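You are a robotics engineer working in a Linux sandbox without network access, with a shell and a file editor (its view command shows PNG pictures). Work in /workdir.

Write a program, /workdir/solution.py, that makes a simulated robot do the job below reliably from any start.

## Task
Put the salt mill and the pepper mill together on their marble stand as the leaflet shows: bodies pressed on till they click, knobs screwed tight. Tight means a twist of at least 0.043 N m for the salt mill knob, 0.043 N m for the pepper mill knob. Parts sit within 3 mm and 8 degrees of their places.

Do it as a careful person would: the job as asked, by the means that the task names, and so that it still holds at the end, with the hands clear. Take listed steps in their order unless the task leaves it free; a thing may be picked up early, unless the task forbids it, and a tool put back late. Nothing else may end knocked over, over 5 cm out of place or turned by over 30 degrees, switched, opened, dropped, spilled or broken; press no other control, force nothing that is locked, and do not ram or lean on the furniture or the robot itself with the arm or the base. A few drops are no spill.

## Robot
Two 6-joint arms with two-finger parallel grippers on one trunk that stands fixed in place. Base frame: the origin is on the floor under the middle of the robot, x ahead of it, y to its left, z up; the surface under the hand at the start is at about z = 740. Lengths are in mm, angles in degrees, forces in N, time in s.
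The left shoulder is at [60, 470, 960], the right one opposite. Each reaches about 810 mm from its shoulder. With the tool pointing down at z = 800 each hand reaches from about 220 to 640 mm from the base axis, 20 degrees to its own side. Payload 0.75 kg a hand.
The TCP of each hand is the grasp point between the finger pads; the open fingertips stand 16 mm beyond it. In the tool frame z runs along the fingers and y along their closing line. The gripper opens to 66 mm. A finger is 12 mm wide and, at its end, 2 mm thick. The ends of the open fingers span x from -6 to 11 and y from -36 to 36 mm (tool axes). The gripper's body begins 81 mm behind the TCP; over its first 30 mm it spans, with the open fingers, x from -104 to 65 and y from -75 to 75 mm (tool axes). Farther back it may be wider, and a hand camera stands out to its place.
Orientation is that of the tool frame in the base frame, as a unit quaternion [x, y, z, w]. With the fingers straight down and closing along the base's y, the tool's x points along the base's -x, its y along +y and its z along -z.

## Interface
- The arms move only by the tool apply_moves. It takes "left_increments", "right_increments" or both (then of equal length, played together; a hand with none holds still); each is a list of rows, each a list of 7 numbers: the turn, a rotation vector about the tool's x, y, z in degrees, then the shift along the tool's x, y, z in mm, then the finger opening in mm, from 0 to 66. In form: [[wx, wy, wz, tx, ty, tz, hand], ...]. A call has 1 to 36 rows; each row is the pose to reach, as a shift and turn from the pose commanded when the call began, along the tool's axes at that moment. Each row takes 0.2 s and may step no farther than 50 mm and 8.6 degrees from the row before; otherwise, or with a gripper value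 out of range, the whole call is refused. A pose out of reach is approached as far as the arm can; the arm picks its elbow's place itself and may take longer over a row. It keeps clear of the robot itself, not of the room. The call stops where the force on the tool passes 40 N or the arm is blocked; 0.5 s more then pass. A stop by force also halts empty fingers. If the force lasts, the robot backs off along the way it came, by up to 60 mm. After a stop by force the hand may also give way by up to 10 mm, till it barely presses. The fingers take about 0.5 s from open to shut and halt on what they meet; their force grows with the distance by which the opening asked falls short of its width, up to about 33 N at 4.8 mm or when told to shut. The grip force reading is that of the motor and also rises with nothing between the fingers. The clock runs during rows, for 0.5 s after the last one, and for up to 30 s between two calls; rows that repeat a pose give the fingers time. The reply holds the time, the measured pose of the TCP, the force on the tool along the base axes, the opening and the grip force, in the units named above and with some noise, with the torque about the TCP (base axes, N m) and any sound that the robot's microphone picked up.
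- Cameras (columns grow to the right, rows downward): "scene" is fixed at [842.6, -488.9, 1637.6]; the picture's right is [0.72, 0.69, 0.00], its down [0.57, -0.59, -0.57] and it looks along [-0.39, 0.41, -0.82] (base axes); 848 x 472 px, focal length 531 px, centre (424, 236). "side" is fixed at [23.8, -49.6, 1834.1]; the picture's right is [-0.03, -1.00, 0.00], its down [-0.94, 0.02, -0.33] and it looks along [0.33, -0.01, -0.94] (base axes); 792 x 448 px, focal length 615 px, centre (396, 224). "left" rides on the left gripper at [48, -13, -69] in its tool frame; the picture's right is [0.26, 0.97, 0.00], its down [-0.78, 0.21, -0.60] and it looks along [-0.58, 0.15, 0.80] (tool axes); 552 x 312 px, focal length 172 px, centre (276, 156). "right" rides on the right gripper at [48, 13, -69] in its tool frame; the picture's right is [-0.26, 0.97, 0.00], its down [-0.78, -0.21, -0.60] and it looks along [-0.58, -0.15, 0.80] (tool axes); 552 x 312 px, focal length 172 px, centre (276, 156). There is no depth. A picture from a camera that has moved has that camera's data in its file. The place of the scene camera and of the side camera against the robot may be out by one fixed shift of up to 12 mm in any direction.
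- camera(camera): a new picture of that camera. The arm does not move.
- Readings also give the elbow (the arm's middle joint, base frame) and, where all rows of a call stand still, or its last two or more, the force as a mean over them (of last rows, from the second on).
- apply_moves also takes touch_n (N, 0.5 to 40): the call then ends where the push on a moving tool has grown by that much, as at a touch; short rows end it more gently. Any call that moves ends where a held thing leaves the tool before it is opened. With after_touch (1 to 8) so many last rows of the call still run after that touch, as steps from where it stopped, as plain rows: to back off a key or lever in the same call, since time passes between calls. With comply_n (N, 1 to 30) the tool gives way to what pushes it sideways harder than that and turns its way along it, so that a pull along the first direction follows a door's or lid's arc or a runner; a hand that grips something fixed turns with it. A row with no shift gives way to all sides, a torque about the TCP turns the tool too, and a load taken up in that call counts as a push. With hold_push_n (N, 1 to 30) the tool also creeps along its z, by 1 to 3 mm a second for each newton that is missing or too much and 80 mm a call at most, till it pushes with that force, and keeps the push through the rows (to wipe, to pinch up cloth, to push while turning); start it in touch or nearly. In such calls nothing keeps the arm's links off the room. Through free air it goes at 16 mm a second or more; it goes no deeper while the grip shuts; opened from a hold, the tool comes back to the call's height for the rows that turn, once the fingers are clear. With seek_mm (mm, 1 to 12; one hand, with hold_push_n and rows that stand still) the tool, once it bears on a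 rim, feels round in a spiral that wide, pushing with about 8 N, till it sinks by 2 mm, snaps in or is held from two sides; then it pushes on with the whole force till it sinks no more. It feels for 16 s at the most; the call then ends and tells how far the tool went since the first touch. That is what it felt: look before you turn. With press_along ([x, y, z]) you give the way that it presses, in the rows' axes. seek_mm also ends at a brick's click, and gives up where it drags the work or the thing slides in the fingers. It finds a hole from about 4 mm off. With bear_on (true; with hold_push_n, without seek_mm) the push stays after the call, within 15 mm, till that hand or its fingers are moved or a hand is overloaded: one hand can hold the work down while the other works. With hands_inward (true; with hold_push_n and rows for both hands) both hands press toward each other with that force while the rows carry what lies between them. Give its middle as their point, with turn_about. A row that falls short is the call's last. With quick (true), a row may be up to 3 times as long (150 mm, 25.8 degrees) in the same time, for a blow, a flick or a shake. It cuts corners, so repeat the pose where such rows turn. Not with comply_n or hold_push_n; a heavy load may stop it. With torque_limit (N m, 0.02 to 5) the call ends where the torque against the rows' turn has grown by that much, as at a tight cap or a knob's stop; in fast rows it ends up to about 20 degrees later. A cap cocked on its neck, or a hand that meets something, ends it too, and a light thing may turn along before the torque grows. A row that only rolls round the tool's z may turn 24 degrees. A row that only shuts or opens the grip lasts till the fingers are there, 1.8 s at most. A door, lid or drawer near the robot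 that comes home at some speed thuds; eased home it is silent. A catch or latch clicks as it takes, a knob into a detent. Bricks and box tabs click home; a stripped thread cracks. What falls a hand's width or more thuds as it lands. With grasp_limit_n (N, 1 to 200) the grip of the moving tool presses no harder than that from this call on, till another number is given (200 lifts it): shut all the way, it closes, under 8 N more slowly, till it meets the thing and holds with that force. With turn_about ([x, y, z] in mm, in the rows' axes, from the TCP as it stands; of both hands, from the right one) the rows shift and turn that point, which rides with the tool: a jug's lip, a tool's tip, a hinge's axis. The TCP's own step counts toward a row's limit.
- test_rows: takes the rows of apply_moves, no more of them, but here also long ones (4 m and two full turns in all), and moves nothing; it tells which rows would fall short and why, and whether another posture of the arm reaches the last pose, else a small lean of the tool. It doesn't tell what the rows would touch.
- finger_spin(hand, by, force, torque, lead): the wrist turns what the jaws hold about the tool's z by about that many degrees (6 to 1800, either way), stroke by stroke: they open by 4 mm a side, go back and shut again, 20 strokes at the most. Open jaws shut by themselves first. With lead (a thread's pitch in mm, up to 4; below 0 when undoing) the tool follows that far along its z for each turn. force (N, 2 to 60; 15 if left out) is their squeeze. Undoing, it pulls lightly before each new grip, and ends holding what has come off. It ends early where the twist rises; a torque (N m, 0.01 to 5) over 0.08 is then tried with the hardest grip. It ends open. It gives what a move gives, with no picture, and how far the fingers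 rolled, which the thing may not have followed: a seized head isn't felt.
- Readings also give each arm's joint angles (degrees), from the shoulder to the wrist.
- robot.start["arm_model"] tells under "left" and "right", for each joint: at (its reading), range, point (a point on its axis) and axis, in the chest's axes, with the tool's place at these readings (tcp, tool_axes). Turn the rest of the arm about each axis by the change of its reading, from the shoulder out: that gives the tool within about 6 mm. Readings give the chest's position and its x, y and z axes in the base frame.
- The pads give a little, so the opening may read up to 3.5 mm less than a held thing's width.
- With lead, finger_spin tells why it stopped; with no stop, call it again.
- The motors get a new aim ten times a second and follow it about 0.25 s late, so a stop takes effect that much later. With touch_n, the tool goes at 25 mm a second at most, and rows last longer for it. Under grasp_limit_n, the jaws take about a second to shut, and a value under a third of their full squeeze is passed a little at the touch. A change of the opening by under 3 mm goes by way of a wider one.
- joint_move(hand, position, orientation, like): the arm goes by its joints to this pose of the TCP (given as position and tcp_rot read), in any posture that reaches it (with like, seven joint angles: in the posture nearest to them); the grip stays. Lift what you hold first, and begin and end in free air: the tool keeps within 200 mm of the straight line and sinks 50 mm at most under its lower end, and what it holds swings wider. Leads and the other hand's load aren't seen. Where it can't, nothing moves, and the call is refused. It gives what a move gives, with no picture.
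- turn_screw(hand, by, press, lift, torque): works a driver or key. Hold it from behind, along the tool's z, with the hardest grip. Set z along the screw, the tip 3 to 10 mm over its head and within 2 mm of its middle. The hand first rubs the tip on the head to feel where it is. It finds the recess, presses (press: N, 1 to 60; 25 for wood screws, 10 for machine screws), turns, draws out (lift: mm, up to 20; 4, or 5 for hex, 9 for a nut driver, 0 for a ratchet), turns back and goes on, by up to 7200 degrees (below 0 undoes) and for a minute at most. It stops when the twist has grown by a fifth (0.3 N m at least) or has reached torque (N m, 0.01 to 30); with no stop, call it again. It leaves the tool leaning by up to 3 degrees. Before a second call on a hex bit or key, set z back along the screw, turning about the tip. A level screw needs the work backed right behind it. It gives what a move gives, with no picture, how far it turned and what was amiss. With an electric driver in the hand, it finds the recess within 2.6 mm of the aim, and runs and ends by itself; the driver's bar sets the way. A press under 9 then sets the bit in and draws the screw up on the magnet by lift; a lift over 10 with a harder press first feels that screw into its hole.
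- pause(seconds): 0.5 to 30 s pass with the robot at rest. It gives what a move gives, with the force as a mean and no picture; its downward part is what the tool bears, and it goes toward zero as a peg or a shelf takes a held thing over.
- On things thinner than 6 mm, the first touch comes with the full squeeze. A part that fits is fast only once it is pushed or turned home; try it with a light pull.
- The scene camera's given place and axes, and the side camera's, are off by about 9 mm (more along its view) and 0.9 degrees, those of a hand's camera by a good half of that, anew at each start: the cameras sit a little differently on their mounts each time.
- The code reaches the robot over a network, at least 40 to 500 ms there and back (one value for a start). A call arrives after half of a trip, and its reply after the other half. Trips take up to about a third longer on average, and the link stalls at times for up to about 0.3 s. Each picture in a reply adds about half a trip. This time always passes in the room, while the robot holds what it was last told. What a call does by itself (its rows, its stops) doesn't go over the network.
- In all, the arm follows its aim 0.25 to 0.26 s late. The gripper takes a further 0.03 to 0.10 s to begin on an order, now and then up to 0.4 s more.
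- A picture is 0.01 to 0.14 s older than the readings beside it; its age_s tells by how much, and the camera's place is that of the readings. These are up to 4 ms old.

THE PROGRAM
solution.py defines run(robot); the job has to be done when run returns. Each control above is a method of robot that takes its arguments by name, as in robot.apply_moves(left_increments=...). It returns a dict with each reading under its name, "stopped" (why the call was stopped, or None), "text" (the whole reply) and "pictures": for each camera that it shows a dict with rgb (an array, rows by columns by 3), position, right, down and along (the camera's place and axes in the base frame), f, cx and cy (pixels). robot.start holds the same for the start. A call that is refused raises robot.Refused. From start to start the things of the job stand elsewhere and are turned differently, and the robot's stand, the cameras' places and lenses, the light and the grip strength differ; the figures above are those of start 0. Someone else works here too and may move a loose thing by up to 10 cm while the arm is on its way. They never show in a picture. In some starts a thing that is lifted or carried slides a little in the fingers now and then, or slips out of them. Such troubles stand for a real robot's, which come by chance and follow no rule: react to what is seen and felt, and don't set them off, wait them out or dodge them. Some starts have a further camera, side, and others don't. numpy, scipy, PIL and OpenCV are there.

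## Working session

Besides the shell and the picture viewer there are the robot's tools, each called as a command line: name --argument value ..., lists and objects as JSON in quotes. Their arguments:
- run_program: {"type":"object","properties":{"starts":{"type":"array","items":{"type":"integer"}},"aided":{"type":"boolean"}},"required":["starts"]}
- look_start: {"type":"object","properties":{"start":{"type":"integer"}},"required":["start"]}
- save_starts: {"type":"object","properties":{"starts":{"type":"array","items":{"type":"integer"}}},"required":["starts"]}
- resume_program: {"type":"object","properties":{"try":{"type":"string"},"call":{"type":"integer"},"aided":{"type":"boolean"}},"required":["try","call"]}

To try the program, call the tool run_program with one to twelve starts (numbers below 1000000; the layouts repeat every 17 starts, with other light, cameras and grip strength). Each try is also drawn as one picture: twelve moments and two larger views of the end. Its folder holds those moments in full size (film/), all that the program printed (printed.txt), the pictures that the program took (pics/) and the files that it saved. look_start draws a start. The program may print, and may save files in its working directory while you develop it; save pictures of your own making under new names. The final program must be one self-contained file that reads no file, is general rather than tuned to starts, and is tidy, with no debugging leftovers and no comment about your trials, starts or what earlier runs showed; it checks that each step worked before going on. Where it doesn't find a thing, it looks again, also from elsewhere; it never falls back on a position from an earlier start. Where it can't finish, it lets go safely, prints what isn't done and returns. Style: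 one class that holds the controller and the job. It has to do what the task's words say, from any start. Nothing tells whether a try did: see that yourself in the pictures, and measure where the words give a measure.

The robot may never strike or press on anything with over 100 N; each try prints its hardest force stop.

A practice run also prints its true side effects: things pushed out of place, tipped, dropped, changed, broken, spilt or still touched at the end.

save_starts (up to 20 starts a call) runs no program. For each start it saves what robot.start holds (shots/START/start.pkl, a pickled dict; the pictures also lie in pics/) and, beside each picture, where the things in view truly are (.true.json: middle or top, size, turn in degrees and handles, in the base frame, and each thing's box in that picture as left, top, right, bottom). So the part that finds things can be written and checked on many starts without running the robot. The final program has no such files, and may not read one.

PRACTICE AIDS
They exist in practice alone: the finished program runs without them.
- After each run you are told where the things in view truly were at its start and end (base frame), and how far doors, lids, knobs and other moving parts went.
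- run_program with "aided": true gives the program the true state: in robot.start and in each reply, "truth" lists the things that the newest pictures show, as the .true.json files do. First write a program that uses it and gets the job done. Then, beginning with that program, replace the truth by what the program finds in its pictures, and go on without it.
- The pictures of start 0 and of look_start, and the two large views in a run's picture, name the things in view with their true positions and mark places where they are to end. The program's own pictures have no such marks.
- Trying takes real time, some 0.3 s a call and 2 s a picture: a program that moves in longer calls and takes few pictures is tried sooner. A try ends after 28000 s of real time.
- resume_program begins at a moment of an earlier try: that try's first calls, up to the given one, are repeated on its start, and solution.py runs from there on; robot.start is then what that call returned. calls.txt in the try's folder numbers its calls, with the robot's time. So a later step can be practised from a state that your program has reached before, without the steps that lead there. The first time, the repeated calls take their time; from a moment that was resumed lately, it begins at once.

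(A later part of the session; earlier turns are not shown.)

```bash
cd /workdir/dev; sed -n 128,180p src/b_shape.py; cat src/e_see.py
```

```text
    rays, far = unit(eye - points), norm(eye - points)
    middle, size = UP * solid.height / 2, np.hypot(solid.radius, solid.height / 2) + 1
    nearest = ((middle - points) * rays).sum(1)
    hidden = (norm(points + nearest[:, None] * rays - middle) < size) & (nearest > -size)
    if hidden.any():
        steps = nearest[hidden, None] + np.arange(-size, size, 1.8)
        inside = within(solid.husk, points[hidden, None] + steps[..., None] * rays[hidden, None])
        hidden[hidden] = (inside & (steps > 3) & (steps < far[hidden, None])).any(1)
    return hidden


def loft(*levels):
    """Corners of a convex piece of the gripper, from rectangles (z, x from, x to, y from, y to)."""
    return np.array([(x, y, z) for z, *spans in levels for x in spans[:2] for y in spans[2:]], float)


def both_fingers(points, opening):
    """Points of the finger on the +y side, measured from its tip's inner face, for both fingers."""
    return [(points + [0, opening / 2, 0]) * [1, sign, 1] for sign in (1, -1)]


@functools.cache
def hand_skin(opening):
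    """Points all over the gripper, and how much room each needs."""
    points = []
    for corners in [finger for piece in FINGER for finger in both_fingers(piece, opening)] + PALM:
        box, gap = corners.reshape(2, 2, 2, 3), 6 - 0.11 * corners[:, 2].mean()
        shares = np.array(grid(*(np.linspace(0, 1, int(norm(np.diff(box, axis=i)).max() / gap) + 2) for i in range(3))))
        shares = shares[:, (shares % 1 == 0).any(0)]
        points.append(np.einsum("in,jn,kn,ijkd->nd", *np.stack([1 - shares, shares], 1), box))
    points = np.concatenate(points)
    return points, np.clip(0.09 * (5 - points[:, 2]), 0, 10)


def finger_shape(opening):
    ends = both_fingers(FINGER_EDGES[:, :2], opening)
    return shape(lines=[np.concatenate([end, FINGER_EDGES[:, 2:] * [1, sign, 1]], 1)
                        for end, sign in zip(ends, (1, -1))])


FINGER_EDGES = np.array([[(9.99, 2.48, 14.59), (16.6, 15.91, -17.55), (1, 1, 0.5), (0, 0, 0)],
                         [(8.0, 0.01, 15.64), (0.0, 0.04, 15.47), (0, -1, 1), (0, 0, 0)],
                         [(-1.08, 0.43, 11.7), (-20.68, 5.79, -41.38), (-1, -1, 0.3), (0, 0, 0)]])
FINGER = [loft((15.6, -0.5, 10, 0, 2.3), (-38, -20, 21, 5.4, 24)),
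          loft((-38, -20, 21, 5.4, 24), (-48, -24, 30, 6.3, 25)),
          loft((-48, -24, 30, 6.3, 25), (-58, -24, 28, 7.3, 26)),
          loft((-58, -24, 22, 7.3, 26), (-72, -22, 22, 8, 27))]
PALM = [loft((-72, -20, 27, -76, 76), (-97, -20, 27, -76, 76)),
        loft((-84, -37, 10, -22, 22), (-130, -65, 30, -30, 30)),
        loft((-88, -106, -65, -24, 24), (-132, -115, -65, -24, 24)),
        loft((-62, 40, 65, -26, 26), (-94, 30, 65, -26, 26)),
        loft((-130, -34, 34, -34, 34), (-225, -34, 34, -34, 34))]
RAY_STEPS = np.array([1, 2, 3, 4.5, 6, 8, 10, 12, 14.5, 17, 20, 23, 26, 30, 34, 38, 43, 48, 54, 60, 68, 76, 86, 96])
    # ------------------------------------------------------------ seeing

    def picture(self, arm):
        picture = self.robot.camera(camera=arm.side)["pictures"][arm.side]
        self.doubt(arm.tool, READING_SPREAD)
        view = new_view(picture["rgb"], float(picture["f"]), np.float32([picture["cx"], picture["cy"]]) - 0.5,
                        arm=arm, joints=arm.joints, width=arm.width)
        self.cover(view, self.arms)
        return view

    def cover(self, view, arms):
        """Notes where grippers stand in a picture, and how far off."""
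        view.camera = self.frame(view.arm.camera)
        view.cover[:] = np.inf
        for arm in arms:
            own = arm is view.arm
            pieces = [finger for piece in FINGER for finger in both_fingers(piece, view.width if own else arm.width)]
            for piece in pieces + ([] if own else PALM):
                points = apply(invert(view.camera) @ self.frame(arm.tool), piece)
                if points[:, 2].min() > 5 or own:
                    hull = cv2.convexHull(np.round(project(view, points) * 4).astype(np.int32))
                    layer = cv2.fillConvexPoly(np.zeros(view.cover.shape, np.uint8), hull, 1, shift=2)
                    layer = cv2.polylines(layer, [hull], True, 1, 4, shift=2) > 0
                    view.cover[layer] = np.minimum(view.cover[layer], 0 if own else points[:, 2].mean())

    def visible(self, view, form, local, but=None):
        """The edges of a shape that no gripper and no known thing hides."""
        edges = edges_of(view, form, local)
        depth = apply(local, form.middle)[2] if form.box is None else edges.points[:, 2]
        edges = keep(edges, in_sight(view, edges.pixels, depth) & (edges.points[:, 2] > 20))
        back, sight = invert(self.frame(view.arm.camera)), apply(local, form.middle)
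        for other in self.things:
            place = back @ self.frame(other)
            if other is not but and other.kind in ("board", "stand"):
                eye, points = invert(place)[:3, 3], apply(invert(place), edges.points)
                level = points + (eye - points) * (points[:, 2:] / (points[:, 2:] - eye[2]))
                over = [(np.abs(some[:, :2]) < other.form.box[1, :2]).all(1) for some in (points, level)]
                edges = keep(edges, over[0] | ~over[1] | (points[:, 2] > 0))
            if other is not but and other.form.solids and len(edges.own):
                middle = apply(place, other.form.middle)
                apart = np.arccos(np.clip(unit(middle) @ unit(sight), -1, 1))
                if apart < 1.3 * (other.form.size / norm(middle) + form.size / norm(sight)):
                    eye, points = invert(place)[:3, 3], apply(invert(place), edges.points)
                    hidden = [blocks(solid, eye - at, points - at) for at, solid in other.form.solids]
                    edges = keep(edges, ~np.any(hidden, 0))
        return edges

    def track(self, view, node, form=None, steps=None, least=0.3):
        """Fits a node's edges to a picture and, if they match, takes that in.

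        With steps, an image in which the shape is brighter than its ground, the first search uses that.
        Gives the match, from 0 to 1, or None if too little of the node is in sight.
        """
        form = form or node.form
        local, slope = self.relation(node, view.arm.camera)
        middle = apply(local, form.middle)
        if middle[2] < 30 or np.any(np.abs(middle[:2]) > middle[2] * view.centre / view.focal + 2 * form.size):
            return None
        edges = self.visible(view, form, local, node)
        if len(edges.own) < 10:
            return None
        spread = slope @ self.cov @ slope.T
        view = coil_view(view, middle[2]) if form.coiled else view
        if steps is None:
            field, codes = view.field, doubled(edges.across)
        else:
            field = np.dstack([cv2.Sobel(steps, cv2.CV_32F, 1, 0), cv2.Sobel(steps, cv2.CV_32F, 0, 1)])
            codes = -edges.across
        field = field * (view.cover > middle[2])[..., None]
        step = best_step(view, field, edges.points, codes, point_rates(edges, local), spread, self.random)
        for window in (2.5, 1.5):
            edges = self.visible(view, form, local @ twist(step), node)
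            if len(edges.own) < 10:
                return None
            rates = pixel_rates(view, edges.points, point_rates(edges, local @ twist(step)))
            rates = (edges.across[..., None] * rates).sum(1)
            offsets, weights = find_edges(view, edges, window)
            offsets += rates @ step
            for width in (0.6 * window, 0.4 * window, 0.4 * window):
                trust = weights / (1 + ((offsets - rates @ step) / width) ** 2) ** 2
                information, pull = weigh_edges(rates, edges.across, offsets, trust)
                step = spread @ np.linalg.solve(np.eye(6) + information @ spread, pull)
        match = trust.mean()
        if match > least:
            self.absorb(slope, information, pull)
        return match

    # ------------------------------------------------------------ calibrating

    def new_thing(self, kind, frame, spread, mill=None):
        """Adds a thing, or puts back one that was lost, with all that stands on it."""
        thing = next((lost for lost in self.lost if (lost.kind, lost.mill) == (kind, mill)), None)
        if thing:
            self.reset(thing, None, frame, spread)
        else:
            thing = self.new_node(kind, None, frame, spread, form=SHAPES[kind], mill=mill)
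        thing.fitted = False
        self.things += [thing] + [other for other in self.lost if other.parent is thing]
        self.lost = [other for other in self.lost if other is not thing and other.parent is not thing]
        return thing

    def lose(self, thing):
        """Notes that a thing is no longer where it was."""
        self.attach(thing, None)
        self.lost += [other for other in self.things if other is thing or other.parent is thing]
        self.things = [other for other in self.things if other is not thing and other.parent is not thing]

    def all_of(self, kind):
        return [thing for thing in self.things if thing.kind == kind]

    def revisit(self, views):
        """Goes through earlier pictures, each with its arm as it was then."""
        now = [arm.joints for arm in self.arms]
        for view in views:
            self.read_joints(view.arm, view.joints)
            yield view
            view.camera = self.frame(view.arm.camera)
        for arm, joints in zip(self.arms, now):
            self.read_joints(arm, joints)

    def find_fingers(self, arm, views):
        """Places a camera on its hand by the fingers, which stay dark where the rest changes."""
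        brightest = np.sort([view.rgb for view in views], 0)[-3:].mean(0)
        view = new_view(brightest, views[0].focal, views[0].centre, arm=arm)
        view.noise = views[0].noise
        if (self.track(view, arm.tool, finger_shape(views[0].width), -view.image[..., 0], 0.5) or 0) < 0.5:
            raise RuntimeError(f"the {arm.side} camera does not show its fingers as expected")

    def on_plane(self, view, height, step):
        """Where a level grid over the work area lies in a picture, and which of its points are seen."""
        x, y = np.meshgrid(*(np.arange(low, high, step) for low, high in AREA), indexing="ij")
        points = apply(invert(view.camera), np.c_[x.ravel(), y.ravel(), np.full(x.size, height)]).reshape(*x.shape, 3)
        pixels = project(view, points)
        return pixels, in_sight(view, pixels, points[..., 2]) & (points[..., 2] > 20) & (norm(points) < 520)

    def find_boards(self, views):
        """The two boards are the large patches that are redder than the table and as bright."""
        votes, counts = 0, 0.5
        for view in views:
            pixels, seen = self.on_plane(view, BOARD_TOP, 4)
            light, red = np.moveaxis(lookup(view.image, pixels)[..., :2], -1, 0)
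            bright = seen & (light > np.percentile(light[seen], 75) - 0.45)
            view.wood = np.clip(view.image[..., 1] - np.percentile(red[bright], 15), 0.04, 0.16)
            votes, counts = votes + (bright & (lookup(view.wood, pixels) > 0.1)), counts + seen
        wood = cv2.morphologyEx((votes / counts > 0.4).astype(np.uint8), cv2.MORPH_OPEN, np.ones((7, 7)))
        for contour in cv2.findContours(wood, cv2.RETR_EXTERNAL, cv2.CHAIN_APPROX_NONE)[0]:
            corners = cv2.boxPoints(cv2.minAreaRect(contour))[:, ::-1] * 4 + AREA[:, 0]
            short, long = sorted(np.diff(corners[:3], axis=0), key=norm)
            if abs(norm(long) - 270) < 55 and abs(norm(short) - 240) < 55:
                frame = pose([*corners.mean(0), BOARD_TOP], about(2, np.arctan2(long[1], long[0]) / RAD))
                self.new_thing("board", frame, [15, 15, 0.2, 0.1, 0.1, 6])

    def calibrate(self, views):
        """Learns the arms' and cameras' errors from the fingers and the boards."""
        for arm in self.arms:
            self.find_fingers(arm, [view for view in views if view.arm is arm])
        for view in self.revisit(views):
            self.cover(view, [view.arm])
        self.find_boards(views)
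        if not self.all_of("board"):
            raise RuntimeError("the boards are not in sight")
        pairs = [(view, board) for view in views for board in self.all_of("board")]
        pairs.sort(key=lambda pair: -len(self.visible(pair[0], pair[1].form, invert(pair[0].camera) @ pair[1].local).own))
        for _ in range(2):
            for view, (_, board) in zip(self.revisit([view for view, _ in pairs]), pairs):
                self.track(view, board, steps=view.wood, least=0.35)

    # ------------------------------------------------------------ finding

    def clearance_from(self, thing, points):
        """Distance of points from a thing's box or bounding cylinder; below 0 inside it."""
        own, form = apply(invert(self.frame(thing)), points), thing.form
        if form.box is None:
            out = np.stack([norm(own[..., :2]) - np.interp(own[..., 2], *form.girth),
                            np.abs(own[..., 2] - form.height / 2) - form.height / 2], -1)
        else:
            out = np.abs(own - form.box.mean(0)) - (form.box[1] - form.box[0]) / 2
        return norm(np.maximum(out, 0)) + np.minimum(out.max(-1), 0)

    def ground(self, places):
        """Height of the surface at some places, and how far each is from a step in it."""
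        height, margin = np.full(len(places), TABLE), np.full(len(places), 99.0)
        for slab in self.all_of("board") + self.all_of("stand"):
            frame = self.frame(slab)
            out = (np.abs((places[:, :2] - frame[:2, 3]) @ frame[:2, :2]) - slab.form.box[1, :2]).max(1)
            height[out < 0], margin = frame[2, 3], np.minimum(margin, np.abs(out))
        return height, margin

    def resting(self, form, places, tilts):
        """Poses of a part with its middle over some places, tilted about level axes, on what lies there."""
        tilts = np.where(np.abs(norm(tilts)[:, None] - 90) < 30, unit(tilts) * form.lying, tilts)
        axes = turn(np.c_[tilts, np.zeros(len(tilts))])
        sine, cosine = norm(axes[:, :2, 2]), axes[:, 2, 2]
        corners = form.solids[0][1].corners
        lowest = (cosine[:, None] * corners[:, 1] - sine[:, None] * corners[:, 0]).min(1)
        origins = places - axes[:, :2, 2] * form.height / 2
        foot = origins + np.where((sine < 0.9)[:, None], unit(axes[:, :2, 2]) * form.radius * (sine > 0.1)[:, None],
                                  places - origins)
        return pose(np.c_[origins, self.ground(foot)[0] - lowest], axes)

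    def explain(self, views, things):
        """Takes known things out of the pictures, so that the search for others ignores them."""
        for view in views:
            for thing in things:
                local = invert(view.camera) @ self.frame(thing)
                for corners in thing.form.hulls:
                    points = apply(local, corners)
                    if points[:, 2].min() > 10:
                        hull = cv2.convexHull(np.round(project(view, points) * 4).astype(np.int32))
                        cv2.fillConvexPoly(view.free, hull, 0, shift=2)
                        cv2.polylines(view.free, [hull], True, 0, 3, shift=2)
            view.clues = {}

    def unexplained(self, views):
        """A 2 mm map of how far each place is from edges that run every way, as those of a part do."""
        total, count = 0, 0.5
        for view in views:
            field = view.field * view.free[..., None]
            mixed = cv2.GaussianBlur(norm(field), (0, 0), 2.5) - norm(cv2.GaussianBlur(field, (0, 0), 2.5))
            pixels, seen = self.on_plane(view, BOARD_TOP + 4, 2)
            free = lookup(view.free, pixels) * seen
            total, count = total + lookup(mixed, pixels) * free, count + free
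        return 2 * cv2.distanceTransform((total / count < 0.05).astype(np.uint8), cv2.DIST_L2, 3)

    def match(self, views, form, frames, blur):
        """How well a shape's edges show in the nearest pictures, at poses close to one another."""
        total, count = 0, 25 / (1 + blur) + np.zeros(len(frames))
        typical = frames[norm(frames[:, :3, 3] - frames[:, :3, 3].mean(0)).argmin()]
        backs = invert(np.array([view.camera for view in views]))
        middles, used = apply(backs @ typical, form.middle), 0
        limits = middles[:, 2:] * views[0].centre / views[0].focal + form.size + 20
        facing = (middles[:, 2] > 50) & (np.abs(middles[:, :2]) < limits).all(1) & (norm(middles) < 480 + form.size)
        for i in np.flatnonzero(facing)[np.argsort(norm(middles[facing]))]:
            view = views[i]
            if used > 5 and form.box is None:
                break
            if blur not in view.clues:
                clues = np.dstack([view.field * view.free[..., None], view.free, view.free]).astype(np.float32)
                view.clues[blur] = cv2.GaussianBlur(clues, (0, 0), blur) if blur else clues
            edges = edges_of(view, form, backs[i] @ typical, 2.5 + 2 * blur)
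            rows = (backs[i, :3] @ frames).astype(np.float32).reshape(-1, 4)
            points = (rows[:, :3] @ edges.own.T.astype(np.float32) + rows[:, 3:]).reshape(len(frames), 3, -1)
            values = lookup(view.clues[blur], project(view, points.swapaxes(1, 2)))
            codes = doubled(edges.across).astype(np.float32)
            total += values[..., 0] @ codes[:, 0] + values[..., 1] @ codes[:, 1]
            count += values[..., 2].sum(1)
            used += values[..., 2].mean() ** 3
        return total / count

    def polish(self, views, kind, frames_of, guess, spread, blurs):
        """Improves the numbers that give a pose by trying others around them."""
        for blur in blurs:
            tries = guess + np.r_[0 * guess[None], self.random.standard_normal((100, len(guess))) * spread]
            frames = frames_of(tries)
            match = self.match(views, SHAPES[kind], frames, blur)
            guess, spread = tries[match.argmax()], spread * 0.6
        return Record(kind=kind, frame=frames[match.argmax()], match=match.max())

    def candidates(self, views, kind, distance, tilts, rest=None):
        """The best poses of a round shape among the places that are still unexplained."""
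        def frames_of(tries):
            if rest is not None:
                return pose(np.c_[tries[:, :2], np.full(len(tries), rest)])
            return self.resting(form, tries[:, :2], tries[:, 2:])

        form = SHAPES[kind]
        step = float(np.clip(form.size / 6, 2.5, 5)) if rest is None else 3.0
        places = np.stack(grid(*(np.arange(low, high - 2, step) for low, high in AREA)), 1)
        cells = ((places - AREA[:, 0]) / 2).astype(int)
        places = places[distance[cells[:, 0], cells[:, 1]] < 0.55 * form.size]
        tiles = np.unique(places // 100, axis=0, return_inverse=True)[1].ravel()
        rows, found = [np.zeros((0, 5))], []
        for tile in np.unique(tiles):
            for tilt in tilts:
                here = places[tiles == tile]
                if 5 < norm(tilt) < 70:
                    here = here[self.ground(here)[1] < form.radius + 2]
                if len(here):
                    guesses = np.c_[here, np.tile(tilt, (len(here), 1))]
                    rows.append(np.c_[guesses, self.match(views, form, frames_of(guesses), 1 if step < 4 else 2)])
        rows = np.concatenate(rows)
        for low, high in ((0, 5), (5, 70), (70, 181)):
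            alike = rows[(norm(rows[:, 2:4]) >= low) & (norm(rows[:, 2:4]) < high)]
            for _ in range(14):
                if len(alike) and alike[:, 4].max() > 0.07:
                    guess = alike[alike[:, 4].argmax(), :4]
                    alike = alike[norm(alike[:, :2] - guess[:2]) > 0.8 * form.size]
                    spread = np.array([0.6 * step] * 2 + [8.0 * (low > 0)] * 2)
                    found.append(self.polish(views, kind, frames_of, guess, spread, (1, 1, 1, 0, 0)))
        return found

    def tone(self, views, frame, radius, height):
        """Mean brightness and colour, against the table's, on a circle round the z of a pose."""
        circle = about(2, np.arange(0, 360, 15))[:, :, 0] * radius + UP * height
        values = []
        for view in views:
            points = apply(invert(view.camera) @ frame, circle)
            pixels = project(view, points)
            seen = (lookup(view.free, pixels[None])[0] > 0) & (points[:, 2] > 50) & (norm(points) < 480)
            values += list(lookup(view.image, pixels[None])[0][seen] - view.table)
        return np.mean(values or [np.zeros(3)], 0)

    def leaflet_candidates(self, views):
        def frames_of(tries):
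            return pose(np.c_[tries[:, :2], np.full(len(tries), TABLE + 1.5)],
                        about(2, tries[:, 2]) @ about(1, LEAFLET_LEAN))

        form, found = SHAPES["leaflet"], []
        for heading in range(-12, 13, 4):
            tries = np.stack(grid(np.arange(480.0, 780, 5), np.arange(-240, 240, 6), [heading]), 1)
            guess = tries[self.match(views, form, frames_of(tries), 2).argmax()]
            found.append(self.polish(views, "leaflet", frames_of, guess, np.array([4, 4, 2.0]), (2, 1, 1, 0)))
        return found

    def stand_candidates(self, views, distance):
        """Poses of the stand from pairs of seats, of which that of the salt mill is the brighter."""
        def frames_of(tries):
            return pose(np.c_[tries[:, :2], np.full(len(tries), STAND_TOP)], about(2, tries[:, 2]))

        seat, found = SHAPES["seat"], []
        seats = self.candidates(views, "seat", distance, STANDING[:1], STAND_TOP)
        for first in sorted(seats, key=lambda fit: -fit.match)[:5]:
            others = first.frame @ pose(about(2, np.arange(0, 360, 0.5)) @ (SEATS["pepper"] - SEATS["salt"]))
            pair = [first.frame, others[self.match(views, seat, others, 1).argmax()]]
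            pepper, salt = (frame[:3, 3] for frame in sorted(pair, key=lambda at: self.tone(views, at, 29.4, 5)[0]))
            heading = np.arctan2(*(pepper - salt)[1::-1]) / RAD
            guess = np.r_[(salt - about(2, heading) @ SEATS["salt"])[:2], heading]
            found.append(self.polish(views, "stand", frames_of, guess, np.ones(3), (1, 0, 0)))
        return found

    def thing(self, kind, mill=None):
        return next((thing for thing in self.things if (thing.kind, thing.mill) == (kind, mill)), None)

    def missing(self):
        """Kind and mill of each thing whose place is not known."""
        wanted = [("leaflet", None), ("stand", None)] + [(kind, mill) for kind in TONES for mill in SEATS]
        riding = [(thing.kind, thing.mill) for thing in self.lost if thing.parent]
        return [name for name in wanted if not self.thing(*name) and name not in riding]

    def merit(self, views, fit, mill):
        """How likely a fit is to be that mill's part, by its edges, its colour and how it lies."""
        if mill is None:
            return fit.match - 0.35
        circle, *tones = TONES[fit.kind]
        light, yellow = self.tone(views, fit.frame, *circle)[[0, 2]] - tones[list(SEATS).index(mill)]
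        own_side = 1e-5 * fit.frame[1, 3] * (1 if mill == "salt" else -1)
        return (fit.match - (0.17 if fit.kind == "spring" else 0.25) - 0.04 * (lean(fit.frame) > 1) + own_side
                - max(abs(light) - 0.27, 0) - 2 * max(abs(yellow) - 0.11, 0))

    def choose(self, views, fits):
        """Adds, for the missing things, the fits that are best together and do not overlap."""
        options = [(self.merit(views, fit, mill), fit, mill) for fit in fits
                   for kind, mill in self.missing() if kind == fit.kind]
        options = [option for option in options if option[0] > 0]
        if not options:
            return []
        merits, fits, mills = zip(*options)
        axes = np.array([apply(fit.frame, np.outer([0.4, 1, 1.6], SHAPES[fit.kind].middle)) for fit in fits])
        radii = np.array([getattr(SHAPES[fit.kind], "radius", 0) for fit in fits])
        gaps = norm(axes[:, None, :, None] - axes[None, :, None]).min((2, 3))
        rivals = np.eye(len(fits))[np.argwhere(np.triu(gaps < 0.8 * (radii[:, None] + radii), 1))].sum(1)
        namesakes = [[(fit.kind, mill) == name for fit, mill in zip(fits, mills)] for name in self.missing()]
        chosen = milp(-np.array(merits), integrality=1, constraints=LinearConstraint(np.r_[rivals, namesakes], ub=1)).x
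        added, known = [], len(self.things)
        for i in np.flatnonzero(chosen > 0.5):
            loose = lean(fits[i].frame) > 1 or fits[i].kind == "shaft"
            spread = [2, 2, 0.3 + loose, 0.2 + 3 * loose, 0.2 + 3 * loose, 1]
            added.append(self.new_thing(fits[i].kind, fits[i].frame, spread, mills[i]))
            added[-1].merit = merits[i]
        self.explain(views, self.things[known:])
        return added

    def find_things(self, views):
        """Searches the pictures for all that is missing, then fits the new things to them."""
        for view in views:
            view.free = cv2.erode(np.isinf(view.cover).astype(np.uint8), np.ones((3, 3)), borderValue=0)
            pixels, seen = self.on_plane(view, TABLE, 10)
            bare = lookup(view.image, pixels)[seen]
            bare = bare[bare[:, 0] > np.percentile(bare[:, 0], 75) - 0.45]
            view.table = np.median(bare[bare[:, 1] < np.percentile(bare[:, 1], 10) + 0.06], 0)
        self.explain(views, [thing for thing in self.things if thing.kind != "board"])
        known, kinds = len(self.things), {kind for kind, _ in self.missing()}
        if "leaflet" in kinds:
            self.choose(views, self.leaflet_candidates(views))
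        if "stand" in kinds:
            self.choose(views, self.stand_candidates(views, self.unexplained(views)))
        if "shaft" in kinds:
            fits = self.candidates(views, "shaft", self.unexplained(views), STANDING[:1], BOARD_TOP + 2)
            for shaft in self.choose(views, [fit for fit in fits if fit.match > 0.33]):
                if not self.thing("socket", shaft.mill):
                    socket = self.new_thing("socket", shifted(shaft.local, -2 * UP), [1, 1, 0.3, 0, 0, 0], shaft.mill)
                    self.explain(views, [socket])
        distance, fits = self.unexplained(views), []
        for kind, tilts in REST_TILTS.items():
            if kind in dict(self.missing()):
                shown = [coil_view(view, 250) for view in views] if SHAPES[kind].coiled else views
                fits += self.candidates(shown, kind, distance, tilts)
        self.choose(views, fits)
        for view in self.revisit(views):
            for thing in self.things[known:]:
                if thing.kind != "socket" and not thing.parent:
                    self.track(view, thing)
        return [thing for thing in self.things[known:] if thing.kind in PARTS and not thing.parent]
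```

```bash
cd /workdir/dev; cat src/f_plan.py; cat trace.py stop2.py
```

```text
    # ------------------------------------------------------------ planning

    def other(self, arm):
        return self.arms[arm is self.arms[0]]

    def skin(self, arm, joints, opening, load=None):
        """Points on the hand and its load, then along the forearm, and the room that each needs."""
        points, room = hand_skin(2 * round(opening / 2))
        if load:
            points = np.r_[points, apply(load.local, load.form.skin)]
            room = np.r_[room, np.zeros(len(load.form.skin))]
        links = chain(arm.side, joints + arm.offsets)
        shares = np.linspace(0, 1, 11)[:, None]
        forearm = links.wrist[:, None] + shares * (links.elbow - links.wrist)[:, None]
        points = np.concatenate([apply(links.tool @ arm.tool.local, points), forearm], 1)
        return points, np.r_[room, np.full(len(shares), LINK_RADIUS)]

    def gap_to_arm(self, points, room, arm, postures, opening=None):
        """How near some sets of points come to an arm in any of some postures."""
        theirs, needed = self.skin(arm, np.array(postures), opening or arm.width, arm.held)
        gaps = np.full(points.shape[:2], 99.0)
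        for part, radius in ((needed < LINK_RADIUS, 5), (needed == LINK_RADIUS, LINK_RADIUS)):
            cloud = theirs[:, part].reshape(-1, 3)
            near = ((points > cloud.min(0) - 130) & (points < cloud.max(0) + 130)).all(2)
            distance = cKDTree(cloud).query(points[near], distance_upper_bound=radius + 80)[0]
            gaps[near] = np.minimum(gaps[near], distance - radius)
        return (gaps - room).min(1)

    def gaps(self, arm, joints, opening, load=None, ignore=(), others=None):
        """How near the arm comes, in each posture, to the table, the robot and each thing."""
        points, room = self.skin(arm, joints, opening, load)
        other = self.other(arm)
        trunk = np.maximum(points[..., 0] - 180, points[..., 2] - 845)
        pedestal = np.maximum(norm(points[..., :2] - SHOULDERS[arm.side][:2]) - 100, points[..., 2] - 1010)
        gaps = [(points[..., 2] - self.floor - room).min(1),
                (np.minimum(trunk, pedestal) - room)[:, room < LINK_RADIUS].min(1),
                self.gap_to_arm(points, room, other, [other.joints] if others is None else others)]
        low = points[..., 2] - room < ABOVE_ALL + 110
        index, near, needed = np.nonzero(low)[0], points[low], np.broadcast_to(room, low.shape)[low]
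        for thing in self.things:
            if not any(thing is skipped for skipped in (arm.held, *ignore)):
                corners = apply(self.frame(thing), thing.form.bounds)
                close = np.ones(len(near), bool)
                for axis in range(3):
                    close &= np.abs(near[:, axis] - corners[:, axis].mean()) < np.ptp(corners[:, axis]) / 2 + 30 + needed
                gaps.append(np.full(len(joints), 99.0))
                np.minimum.at(gaps[-1], index[close], self.clearance_from(thing, near[close]) - needed[close])
        return np.minimum(np.stack(gaps, 1), 30)

    def rate(self, arm, paths, bends, opening, wanted=8.0, **options):
        """The joints along each of some paths of the tool, and what each path costs in strain and risk."""
        joints, strains = self.joints_for(arm, paths, bends[:, None])
        cost = strains.max(1)
        cost[np.abs(np.diff(joints, axis=1)).max((1, 2), initial=0) > 50] = np.inf
        for step in range(paths.shape[1]):
            able = np.flatnonzero(np.isfinite(cost))
            if len(able):
                gaps = self.gaps(arm, joints[able, step], opening, **options)
                risk = (np.maximum(1 - gaps / wanted, 0) ** 2).sum(1)
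                cost[able] += np.where(gaps.min(1) > wanted / 2 - 4.5, 4 * risk / paths.shape[1] ** 0.5, np.inf)
        return joints, cost

    def routes(self, arm, goal):
        """Ways to a posture, as lists of postures: the direct one, raised ones, and then random ones."""
        start, lift = arm.joints, np.array([0, -1, 0, 0, 0, 0])
        yield [goal]
        for height in (6, 12, 20, 30):
            yield [(start + goal) / 2 + 1.5 * height * lift, goal]
            yield [start + height * lift, goal]
            yield [goal + height * lift, goal]
            yield [start + height * lift, goal + height * lift, goal]
        for _ in range(40):
            ends = np.array([start, goal]) + self.random.uniform(5, 50, (2, 1)) * [0, -1, 0.6, 0, 0, 0]
            yield [*(ends + self.random.normal(0, [10, 0, 12, 10, 12, 10], (2, 6))), goal]

    def travel(self, arm, goal):
        """Goes to a posture by a way that keeps clear of everything."""
        best = (-np.inf, None)
        ends = self.gaps(arm, np.array([arm.joints, goal]), arm.opening, arm.held).min(1)
        for stops in self.routes(arm, goal):
            stops = np.clip(stops, JOINT_LOW + 3, JOINT_HIGH - 3)
            stops[:-1, 4] = np.copysign(np.maximum(np.abs(stops[:-1, 4]), 15), stops[:-1, 4])
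            corners = np.r_[[arm.joints], stops]
            path = np.concatenate([np.linspace(a, b, int(norm((b - a) / [1.5, 1.5, 2, 5, 5, 8])) + 2)
                                   for a, b in zip(corners, corners[1:])])
            places = chain(arm.side, path).tool[:, :3, 3]
            needed = (ends[:, None] + 0.3 * norm(places - places[[0, -1], None])).min(0).clip(max=28)
            spare = (self.gaps(arm, path, arm.opening, arm.held).min(1) - needed).min()
            if spare > best[0]:
                best = (spare, stops)
            if spare > -3:
                break
        if best[0] < -18:
            raise RuntimeError(f"the {arm.side} arm has no free way")
        for joints in best[1]:
            self.swing(arm, joints)
        self.call(arm, "pause", seconds=0.6)

    def lift_for(self, frame):
        """How far to raise a part that lies at a pose, so that it comes free."""
        on_mill = any(shaft.fitted and norm((self.frame(shaft) - frame)[:2, 3]) < 12 for shaft in self.all_of("shaft"))
        return max(60, (STAND_TOP + ROD_TIP + HOVER - frame[2, 3]) * on_mill)

    def rate_picks(self, arm, tools, bends, opening, lift, ignore=()):
        """Rates tool poses for taking a part; the first posture of each is at the standoff."""
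        paths = [backed(tools, way) for way in (STANDOFF, STANDOFF / 2, 15, 0)] + [shifted(tools, UP * lift)]
        joints, cost = self.rate(arm, np.stack(paths, 1), bends, opening, ignore=ignore)
        return joints, cost + 8 * tools[:, 2, 1] ** 2

    def plan_puts(self, arm, part, holds, goal, rise):
        """Rates the ways to lower a part, held in some ways, from a height onto a goal."""
        spin, which, bend = grid(np.arange(0, 360, 10), np.arange(len(holds)), (1, -1))
        tools = squared(goal) @ pose(axes=about(2, spin)) @ holds[which]
        paths = [shifted(tools, UP * height) for height in np.linspace(rise, 0, int(rise / 40) + 2)]
        joints, cost = self.rate(arm, np.stack(paths + retreat_from(tools), 1), bend, opening_for(part.kind),
                                 ignore=[part])
        return Record(which=which, joints=joints, cost=cost + 8 * tools[:, 2, 1] ** 2)

    def plan_transfer(self, part, frame, goal, rise, tilts=GRASP_TILTS):
        """The best grasp with which one arm can take a part from a pose to a goal, and its cost."""
        best, height = Record(cost=np.inf), PARTS[part.kind].hold
        pinches = np.array([apply(end, UP * height) for end in (frame, goal)])
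        shallow = np.clip(10.5 - pinches[:, 2] + self.ground(pinches)[0], 0, 5).max()
        heading, tilt, bend = grid(np.arange(0, 360, 15), tilts, (1, -1))
        tools = backed(squared(frame) @ grasps(height, heading, tilt), shallow)
        ignore = [] if np.allclose(frame, self.frame(part)) else [part]
        narrow = min(PARTS[part.kind].width + 7, 66)
        for opening, arm in itertools.product((opening_for(part.kind), narrow), self.arms):
            if opening == narrow and best.cost < 9:
                break
            joints, cost = self.rate_picks(arm, tools, bend, opening, self.lift_for(frame), ignore)
            total = cost + (np.minimum(np.abs(tilt - 25), np.abs(tilt + 25) + 15) / 30) ** 2
            able = np.unique(tilt[total < min(total.min() + 12, best.cost)])
            if len(able):
                puts = self.plan_puts(arm, part, backed(grasps(height, 0, able), shallow), goal, rise)
                onward = dict(zip(able, (puts.cost[puts.which == which].min() for which in range(len(able)))))
                total += [1.5 * onward.get(angle, np.inf) for angle in tilt]
                i = total.argmin()
                if total[i] < best.cost:
                    best = Record(arm=arm, hold=invert(frame) @ tools[i], joints=joints[i, 0], opening=opening,
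                                  cost=total[i], pick_cost=cost[i])
        return best

    def free_spots(self, part):
        """Places where a part can be set down, the handiest first."""
        spots = np.stack(grid(np.arange(300.0, 520, 20), np.arange(-400, 401, 20)), 1)
        height, margin = self.ground(spots)
        spots = np.c_[spots, height]
        room = np.min([self.clearance_from(thing, spots + 10 * UP) - 30 * (thing.kind == "stand")
                       for thing in self.things if thing is not part and thing.kind != "board"], 0)
        merit = np.minimum(room, 90) - 0.1 * np.abs(spots[:, 1]) - 0.1 * np.abs(spots[:, 0] - 380)
        merit[(room < part.form.radius + 15) | (margin < part.form.radius + 4)] = -np.inf
        while np.isfinite(merit.max()):
            spot = spots[merit.argmax()]
            merit[norm(spots - spot) < 70] = -np.inf
            yield spot

    def plan_relay(self, part, goal, rise):
        """A pose on a free spot from which a part can go on to a goal, and the grasp that gets it there.

        The part is stood up if that can be done; else it is laid down so that its top is easier to get at.
        """
        frame, best = self.frame(part), (np.inf, None, None)
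        for tilts in (STANDING[:1], headings_at(90, 4)):
            for spot in itertools.islice(self.free_spots(part), 10):
                for stop in self.resting(part.form, np.tile(spot[:2], (len(tilts), 1)), tilts):
                    onward = self.plan_transfer(part, stop, goal, rise).cost
                    if onward < best[0]:
                        plan = self.plan_transfer(part, frame, stop, HOVER, ALL_TILTS if tilts.any() else GRASP_TILTS)
                        if plan.cost + onward < best[0]:
                            best = (plan.cost + onward, plan, stop)
                        if not np.isfinite(plan.cost):
                            break
                if best[0] < 20:
                    return best[1:]
            if best[1]:
                return best[1:]
        raise RuntimeError(f"there is no way to bring the {part.kind} to its place")

    def plan_view(self, arm, point, distance, slant, apart_from=None, others=None):
        """A posture in which an arm's camera has a clear sight of a point, at about a slant from the vertical."""
        heading, tilt, bend = grid(np.arange(0, 360, 15), np.arange(-75, 76, 15), (1, -1))
        tools = backed(pose(point, pointing(heading, tilt)), distance)
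        joints, cost = self.rate(arm, tools[:, None], bend, 66, 25.0, others=others)
        eyes = apply(tools, arm.camera.local[:3, 3])
        sights = unit(eyes - point)
        rays = point + sights[:, None] * np.arange(36, distance + 50, 8)[:, None]
        other = self.other(arm)
        hidden = [self.gap_to_arm(rays, 0, other, [other.joints] if others is None else others)]
        hidden += [self.clearance_from(thing, rays).min(1) for thing in self.things
                   if thing.form.box is None and thing.kind != "shaft" and norm((self.frame(thing)[:3, 3] - point)[:2]) > 30]
        cost += np.clip(12 - np.min(hidden, 0), 0, 15) / 3 + ((np.arccos(sights[:, 2]) / RAD - slant) / 22) ** 2
        if apart_from is not None:
            cost += 3 * (unit(sights[:, :2]) @ unit((apart_from - point)[:2])) ** 2
        return joints[cost.argmin(), 0] if np.isfinite(cost.min()) else None

    def rate_holds(self, arm, top, kind):
        """Rates grasps all round a mill's top or knob, given in the top's axes, in the order that tightens."""
        spec = SCREWING[kind]
        tilt, bend, heading = grid(spec.tilts, (1, -1), spec.sense * STROKE_STEP * np.arange(360 / STROKE_STEP))
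        holds = grasps(spec.height, heading, tilt)
        paths = np.stack([backed(self.frame(top) @ holds, way) for way in (70, 35, 0)], 1)
        joints, cost = self.rate(arm, paths, bend, spec.opening, others=[self.parked(self.other(arm))])
        return Record(arm=arm, kind=kind, holds=holds, joints=joints, cost=cost + spec.flat * (90 - np.abs(tilt)))

    def plan_screwing(self, top):
        """How one hand holds a mill's top or knob still, and through which grasps the other turns the other part."""
        best, ring = Record(cost=np.inf), round(360 / STROKE_STEP)
        for arm in self.arms:
            hands = [self.rate_holds(arm, top, "top"), self.rate_holds(self.other(arm), top, "knob")]
            for still, moving in (hands, hands[::-1]):
                able, first = np.flatnonzero(np.isfinite(moving.cost)), np.arange(len(moving.cost))[:, None]
                points, room = self.skin(moving.arm, moving.joints[able, -1], SCREWING[moving.kind].opening)
                choice = still.cost + 6 * (still.kind == "knob")
                for _ in range(10):
                    i, cost = choice.argmin(), moving.cost.copy()
                    if choice[i] >= best.cost or not len(able):
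                        break
                    gaps = self.gap_to_arm(points, room, still.arm, [still.joints[i, -1]], PARTS[still.kind].width)
                    cost[able] += np.where(gaps > 3, np.maximum(1 - gaps / 15, 0) ** 2, np.inf)
                    for steps in range(2, 17):
                        runs = first - first % ring + (first + np.arange(steps + 1)) % ring
                        total = choice[i] + cost[runs].max(1) + 50 / steps
                        total[np.abs(np.diff(moving.joints[runs, -1], axis=1)).max((1, 2)) > 25] = np.inf
                        if total.min() < best.cost:
                            run = runs[total.argmin()]
                            best = Record(cost=total.min(), stroke=moving.holds[run], hands=[
                                Record(arm=hand.arm, kind=hand.kind, hold=hand.holds[k], joints=hand.joints[k, 0])
                                for hand, k in ((still, i), (moving, run[0]))])
                    choice[norm(turn_of(still.holds[:, :3, :3] @ still.holds[i, :3, :3].T)) < 19] = np.inf
        if not np.isfinite(best.cost):
            raise RuntimeError("the hands cannot reach top and knob together")
        return best

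    def parked(self, arm):
        """The posture in which an arm is out of the way."""
        return self.joints_for(arm, pose(SHOULDERS[arm.side] + [210, 0, 80], pointing(0, 0)), 1)[0]


# ======== development hooks ========
import pickle, time, traceback, os, sys
cv2.setNumThreads(1)
np.set_printoptions(precision=2, suppress=True, linewidth=200)
class Tap:
    def __init__(s, robot):
        s.r=robot; s.start=robot.start; s.Refused=robot.Refused; s.truth=robot.start.get('truth'); s.n=0; s.t=0; s.pics=0
        s.log=[('start',{},s.strip(robot.start))]
    def strip(s,r):
        d={k:v for k,v in r.items() if k not in('pictures','text')}
        d['pictures']={c:{k:v for k,v in p.items() if k!='rgb'} for c,p in r['pictures'].items()}
        return d
    def __getattr__(s,name):
        def f(**kw):
            try: r=getattr(s.r,name)(**kw)
            except s.Refused as e: say('REFUSED',name,str(e)[:150]); raise
            s.n+=1; s.t=r.get('time_s',s.t); s.log.append((name,kw,s.strip(r)))
            if 'truth' in r: s.truth=r['truth']
            if r.get('heard'): say('HEARD',r['heard'])
            if r.get('stopped'): say('STOPPED',r['stopped'])
            return r
        return f
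LOG=open('trace.txt','w',buffering=1); DEPTH=[0]; TAP=[None]; TRACKS=[]; PEND=[]; T0=time.time()
def flush():
    if PEND: LOG.write('%4d %s. %s\n'%(TAP[0].n,' '*DEPTH[0],' '.join(PEND))); PEND.clear()
def say(*a):
    flush(); LOG.write('%4d %s%s\n'%(TAP[0].n,' '*DEPTH[0],' '.join(('%.2f'%x if isinstance(x,float) else str(x)) for x in a)))
def nm(x):
    if isinstance(x,Record): return getattr(x,'side',None) or ((getattr(x,'mill',None) or '')[:1].upper()+x.kind if hasattr(x,'kind') else '')
    if isinstance(x,(str,int,float)): return x if not isinstance(x,float) else round(x,1)
    return ''
def hook(name,after=None,quiet=False):
    f=getattr(MillJob,name)
    def g(s,*a,**k):
        if not quiet: say(name,*[nm(x) for x in a if nm(x)!=''],'[t%.0f r%.0f c%.0f]'%(TAP[0].t,time.time()-T0,time.process_time()) if DEPTH[0]<2 else '')
        DEPTH[0]+=1
        try:
            r=f(s,*a,**k)
            if after: after(s,r,*a)
            return r
        except RuntimeError as e:
            if not getattr(e,'said',0): say('!!',str(e)); e.said=1
            raise
        finally: flush(); DEPTH[0]-=1
    setattr(MillJob,name,g)
def true_of(s,t):
    m=apply(s.frame(t),t.form.middle); c=[x for x in TAP[0].truth or [] if t.kind in x['name']]
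    if not c: return ''
    n=min(c,key=lambda x:norm(np.array(x['centre'])-m))
    return 'T%s/%d'%(str(np.array(n['centre']).astype(int)).replace('  ',' '),n['tilt']) if norm(np.array(n['centre'])-m)<60 else ''
def a_track(s,r,view,node,*a):
    if r is not None and node.kind not in('board','tool') and DEPTH[0]<9 and not getattr(s,'hush',0): PEND.append('%s%s%.2f'%(view.arm.side[0]+':',nm(node)[:4],r))
    if hasattr(node,'form'): TRACKS.append((getattr(view,'n',-1),view.arm.side,node.kind,s.relation(node,view.arm.camera)[0],r))
def _track(f):
    def g(s,view,node,*a,**k):
        r=f(s,view,node,*a,**k); a_track(s,r,view,node); return r
    return g
MillJob.track=_track(MillJob.track)
def _pic(f):
    def g(s,arm):
        v=f(s,arm); v.n=TAP[0].n; return v
    return g
MillJob.picture=_pic(MillJob.picture)
def _hush(f):
    def g(s,*a):
        s.hush=1
        try: r=f(s,*a)
        finally: s.hush=0
        if r: say('found',*['%s%.2f%s'%(nm(t)[:4],t.merit,'/%.0f'%lean(s.frame(t)) if lean(s.frame(t))>3 else '') for t in r],'missing',s.missing())
        return r
    return g
MillJob.find_things=_hush(MillJob.find_things); MillJob.calibrate=_hush(MillJob.calibrate)
def a_watch(s,r,arms,part,*a):
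    g=getattr(s,'guide','stand')
    try: b,h=s.offset(part,g)
    except RuntimeError: return
    PEND.append('=> %s h%.1f l%.1f %s %s'%(b,h,lean(s.frame(part)),true_of(s,part),true_of(s,s.thing(g,part.mill)) if g!='stand' else ''))
    if hasattr(s,'twists'): PEND.append('Mz %.2f %.2f'%s.twists); del s.twists
def _steer(f):
    def g(s,arm,part,guide,height,*a,**k):
        s.guide=guide; r=f(s,arm,part,guide,height,*a,**k); b,h=s.offset(part,guide)
        PEND.append('>%.1f:%.1f(%.1f,F%.0f)'%(height,h,norm(b),arm.force[2])); return r
    return g
MillJob.steer=_steer(MillJob.steer)
def a_plan(s,r,*a):
    if np.isfinite(r.cost): PEND.append('plan %s t%.0f o%.0f c%.1f'%(r.arm.side[0],np.degrees(np.arccos(-r.hold[2,2]))*(1 if r.hold[2,0]<=0 else -1),r.opening,r.cost))
    else: PEND.append('noplan')
for n in 'take_stock search identify close_looks fit make_room relay pick set_down insert thread twist_home press inspect tighten lose'.split(): hook(n)
hook('watch',a_watch,True); hook('plan_transfer',a_plan,True)
hook('pinch',lambda s,r,arm,*a:PEND.append('w%.1f'%arm.width),True)
hook('plan_view',lambda s,r,*a:PEND.append('view' if r is not None else 'NOVIEW'),True)
hook('plan_screwing',lambda s,r,*a:PEND.append('hold %s %s stroke %d c%.0f'%(r.hands[0].kind,r.hands[0].arm.side,7.5*(len(r.stroke)-1),r.cost)),True)
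def run(robot):
    TAP[0]=robot=Tap(robot); job=MillJob(robot)
    try: job.run()
    except Exception: say(traceback.format_exc()); print(traceback.format_exc()[-600:])
    finally:
        say('END t%.0f r%.0f c%.0f'%(robot.t,time.time()-T0,time.process_time()))
        pickle.dump(robot.log,open('log.pkl','wb')); pickle.dump(TRACKS,open('tracks.pkl','wb'))
_run=MillJob.run
def short(s):
    for k in list(PARTS)[2:]: PARTS_ALL[k]=PARTS[k]
    s.persist('look',s.take_stock,attempts=1)
    for k in KINDS:
        for m in SEATS:
            if not s.persist(m+k,s.fit,k,m,attempts=2): return
    s.tidy_up()
PARTS_ALL={}; KINDS=['foot','shaft']
MillJob.run=short
```

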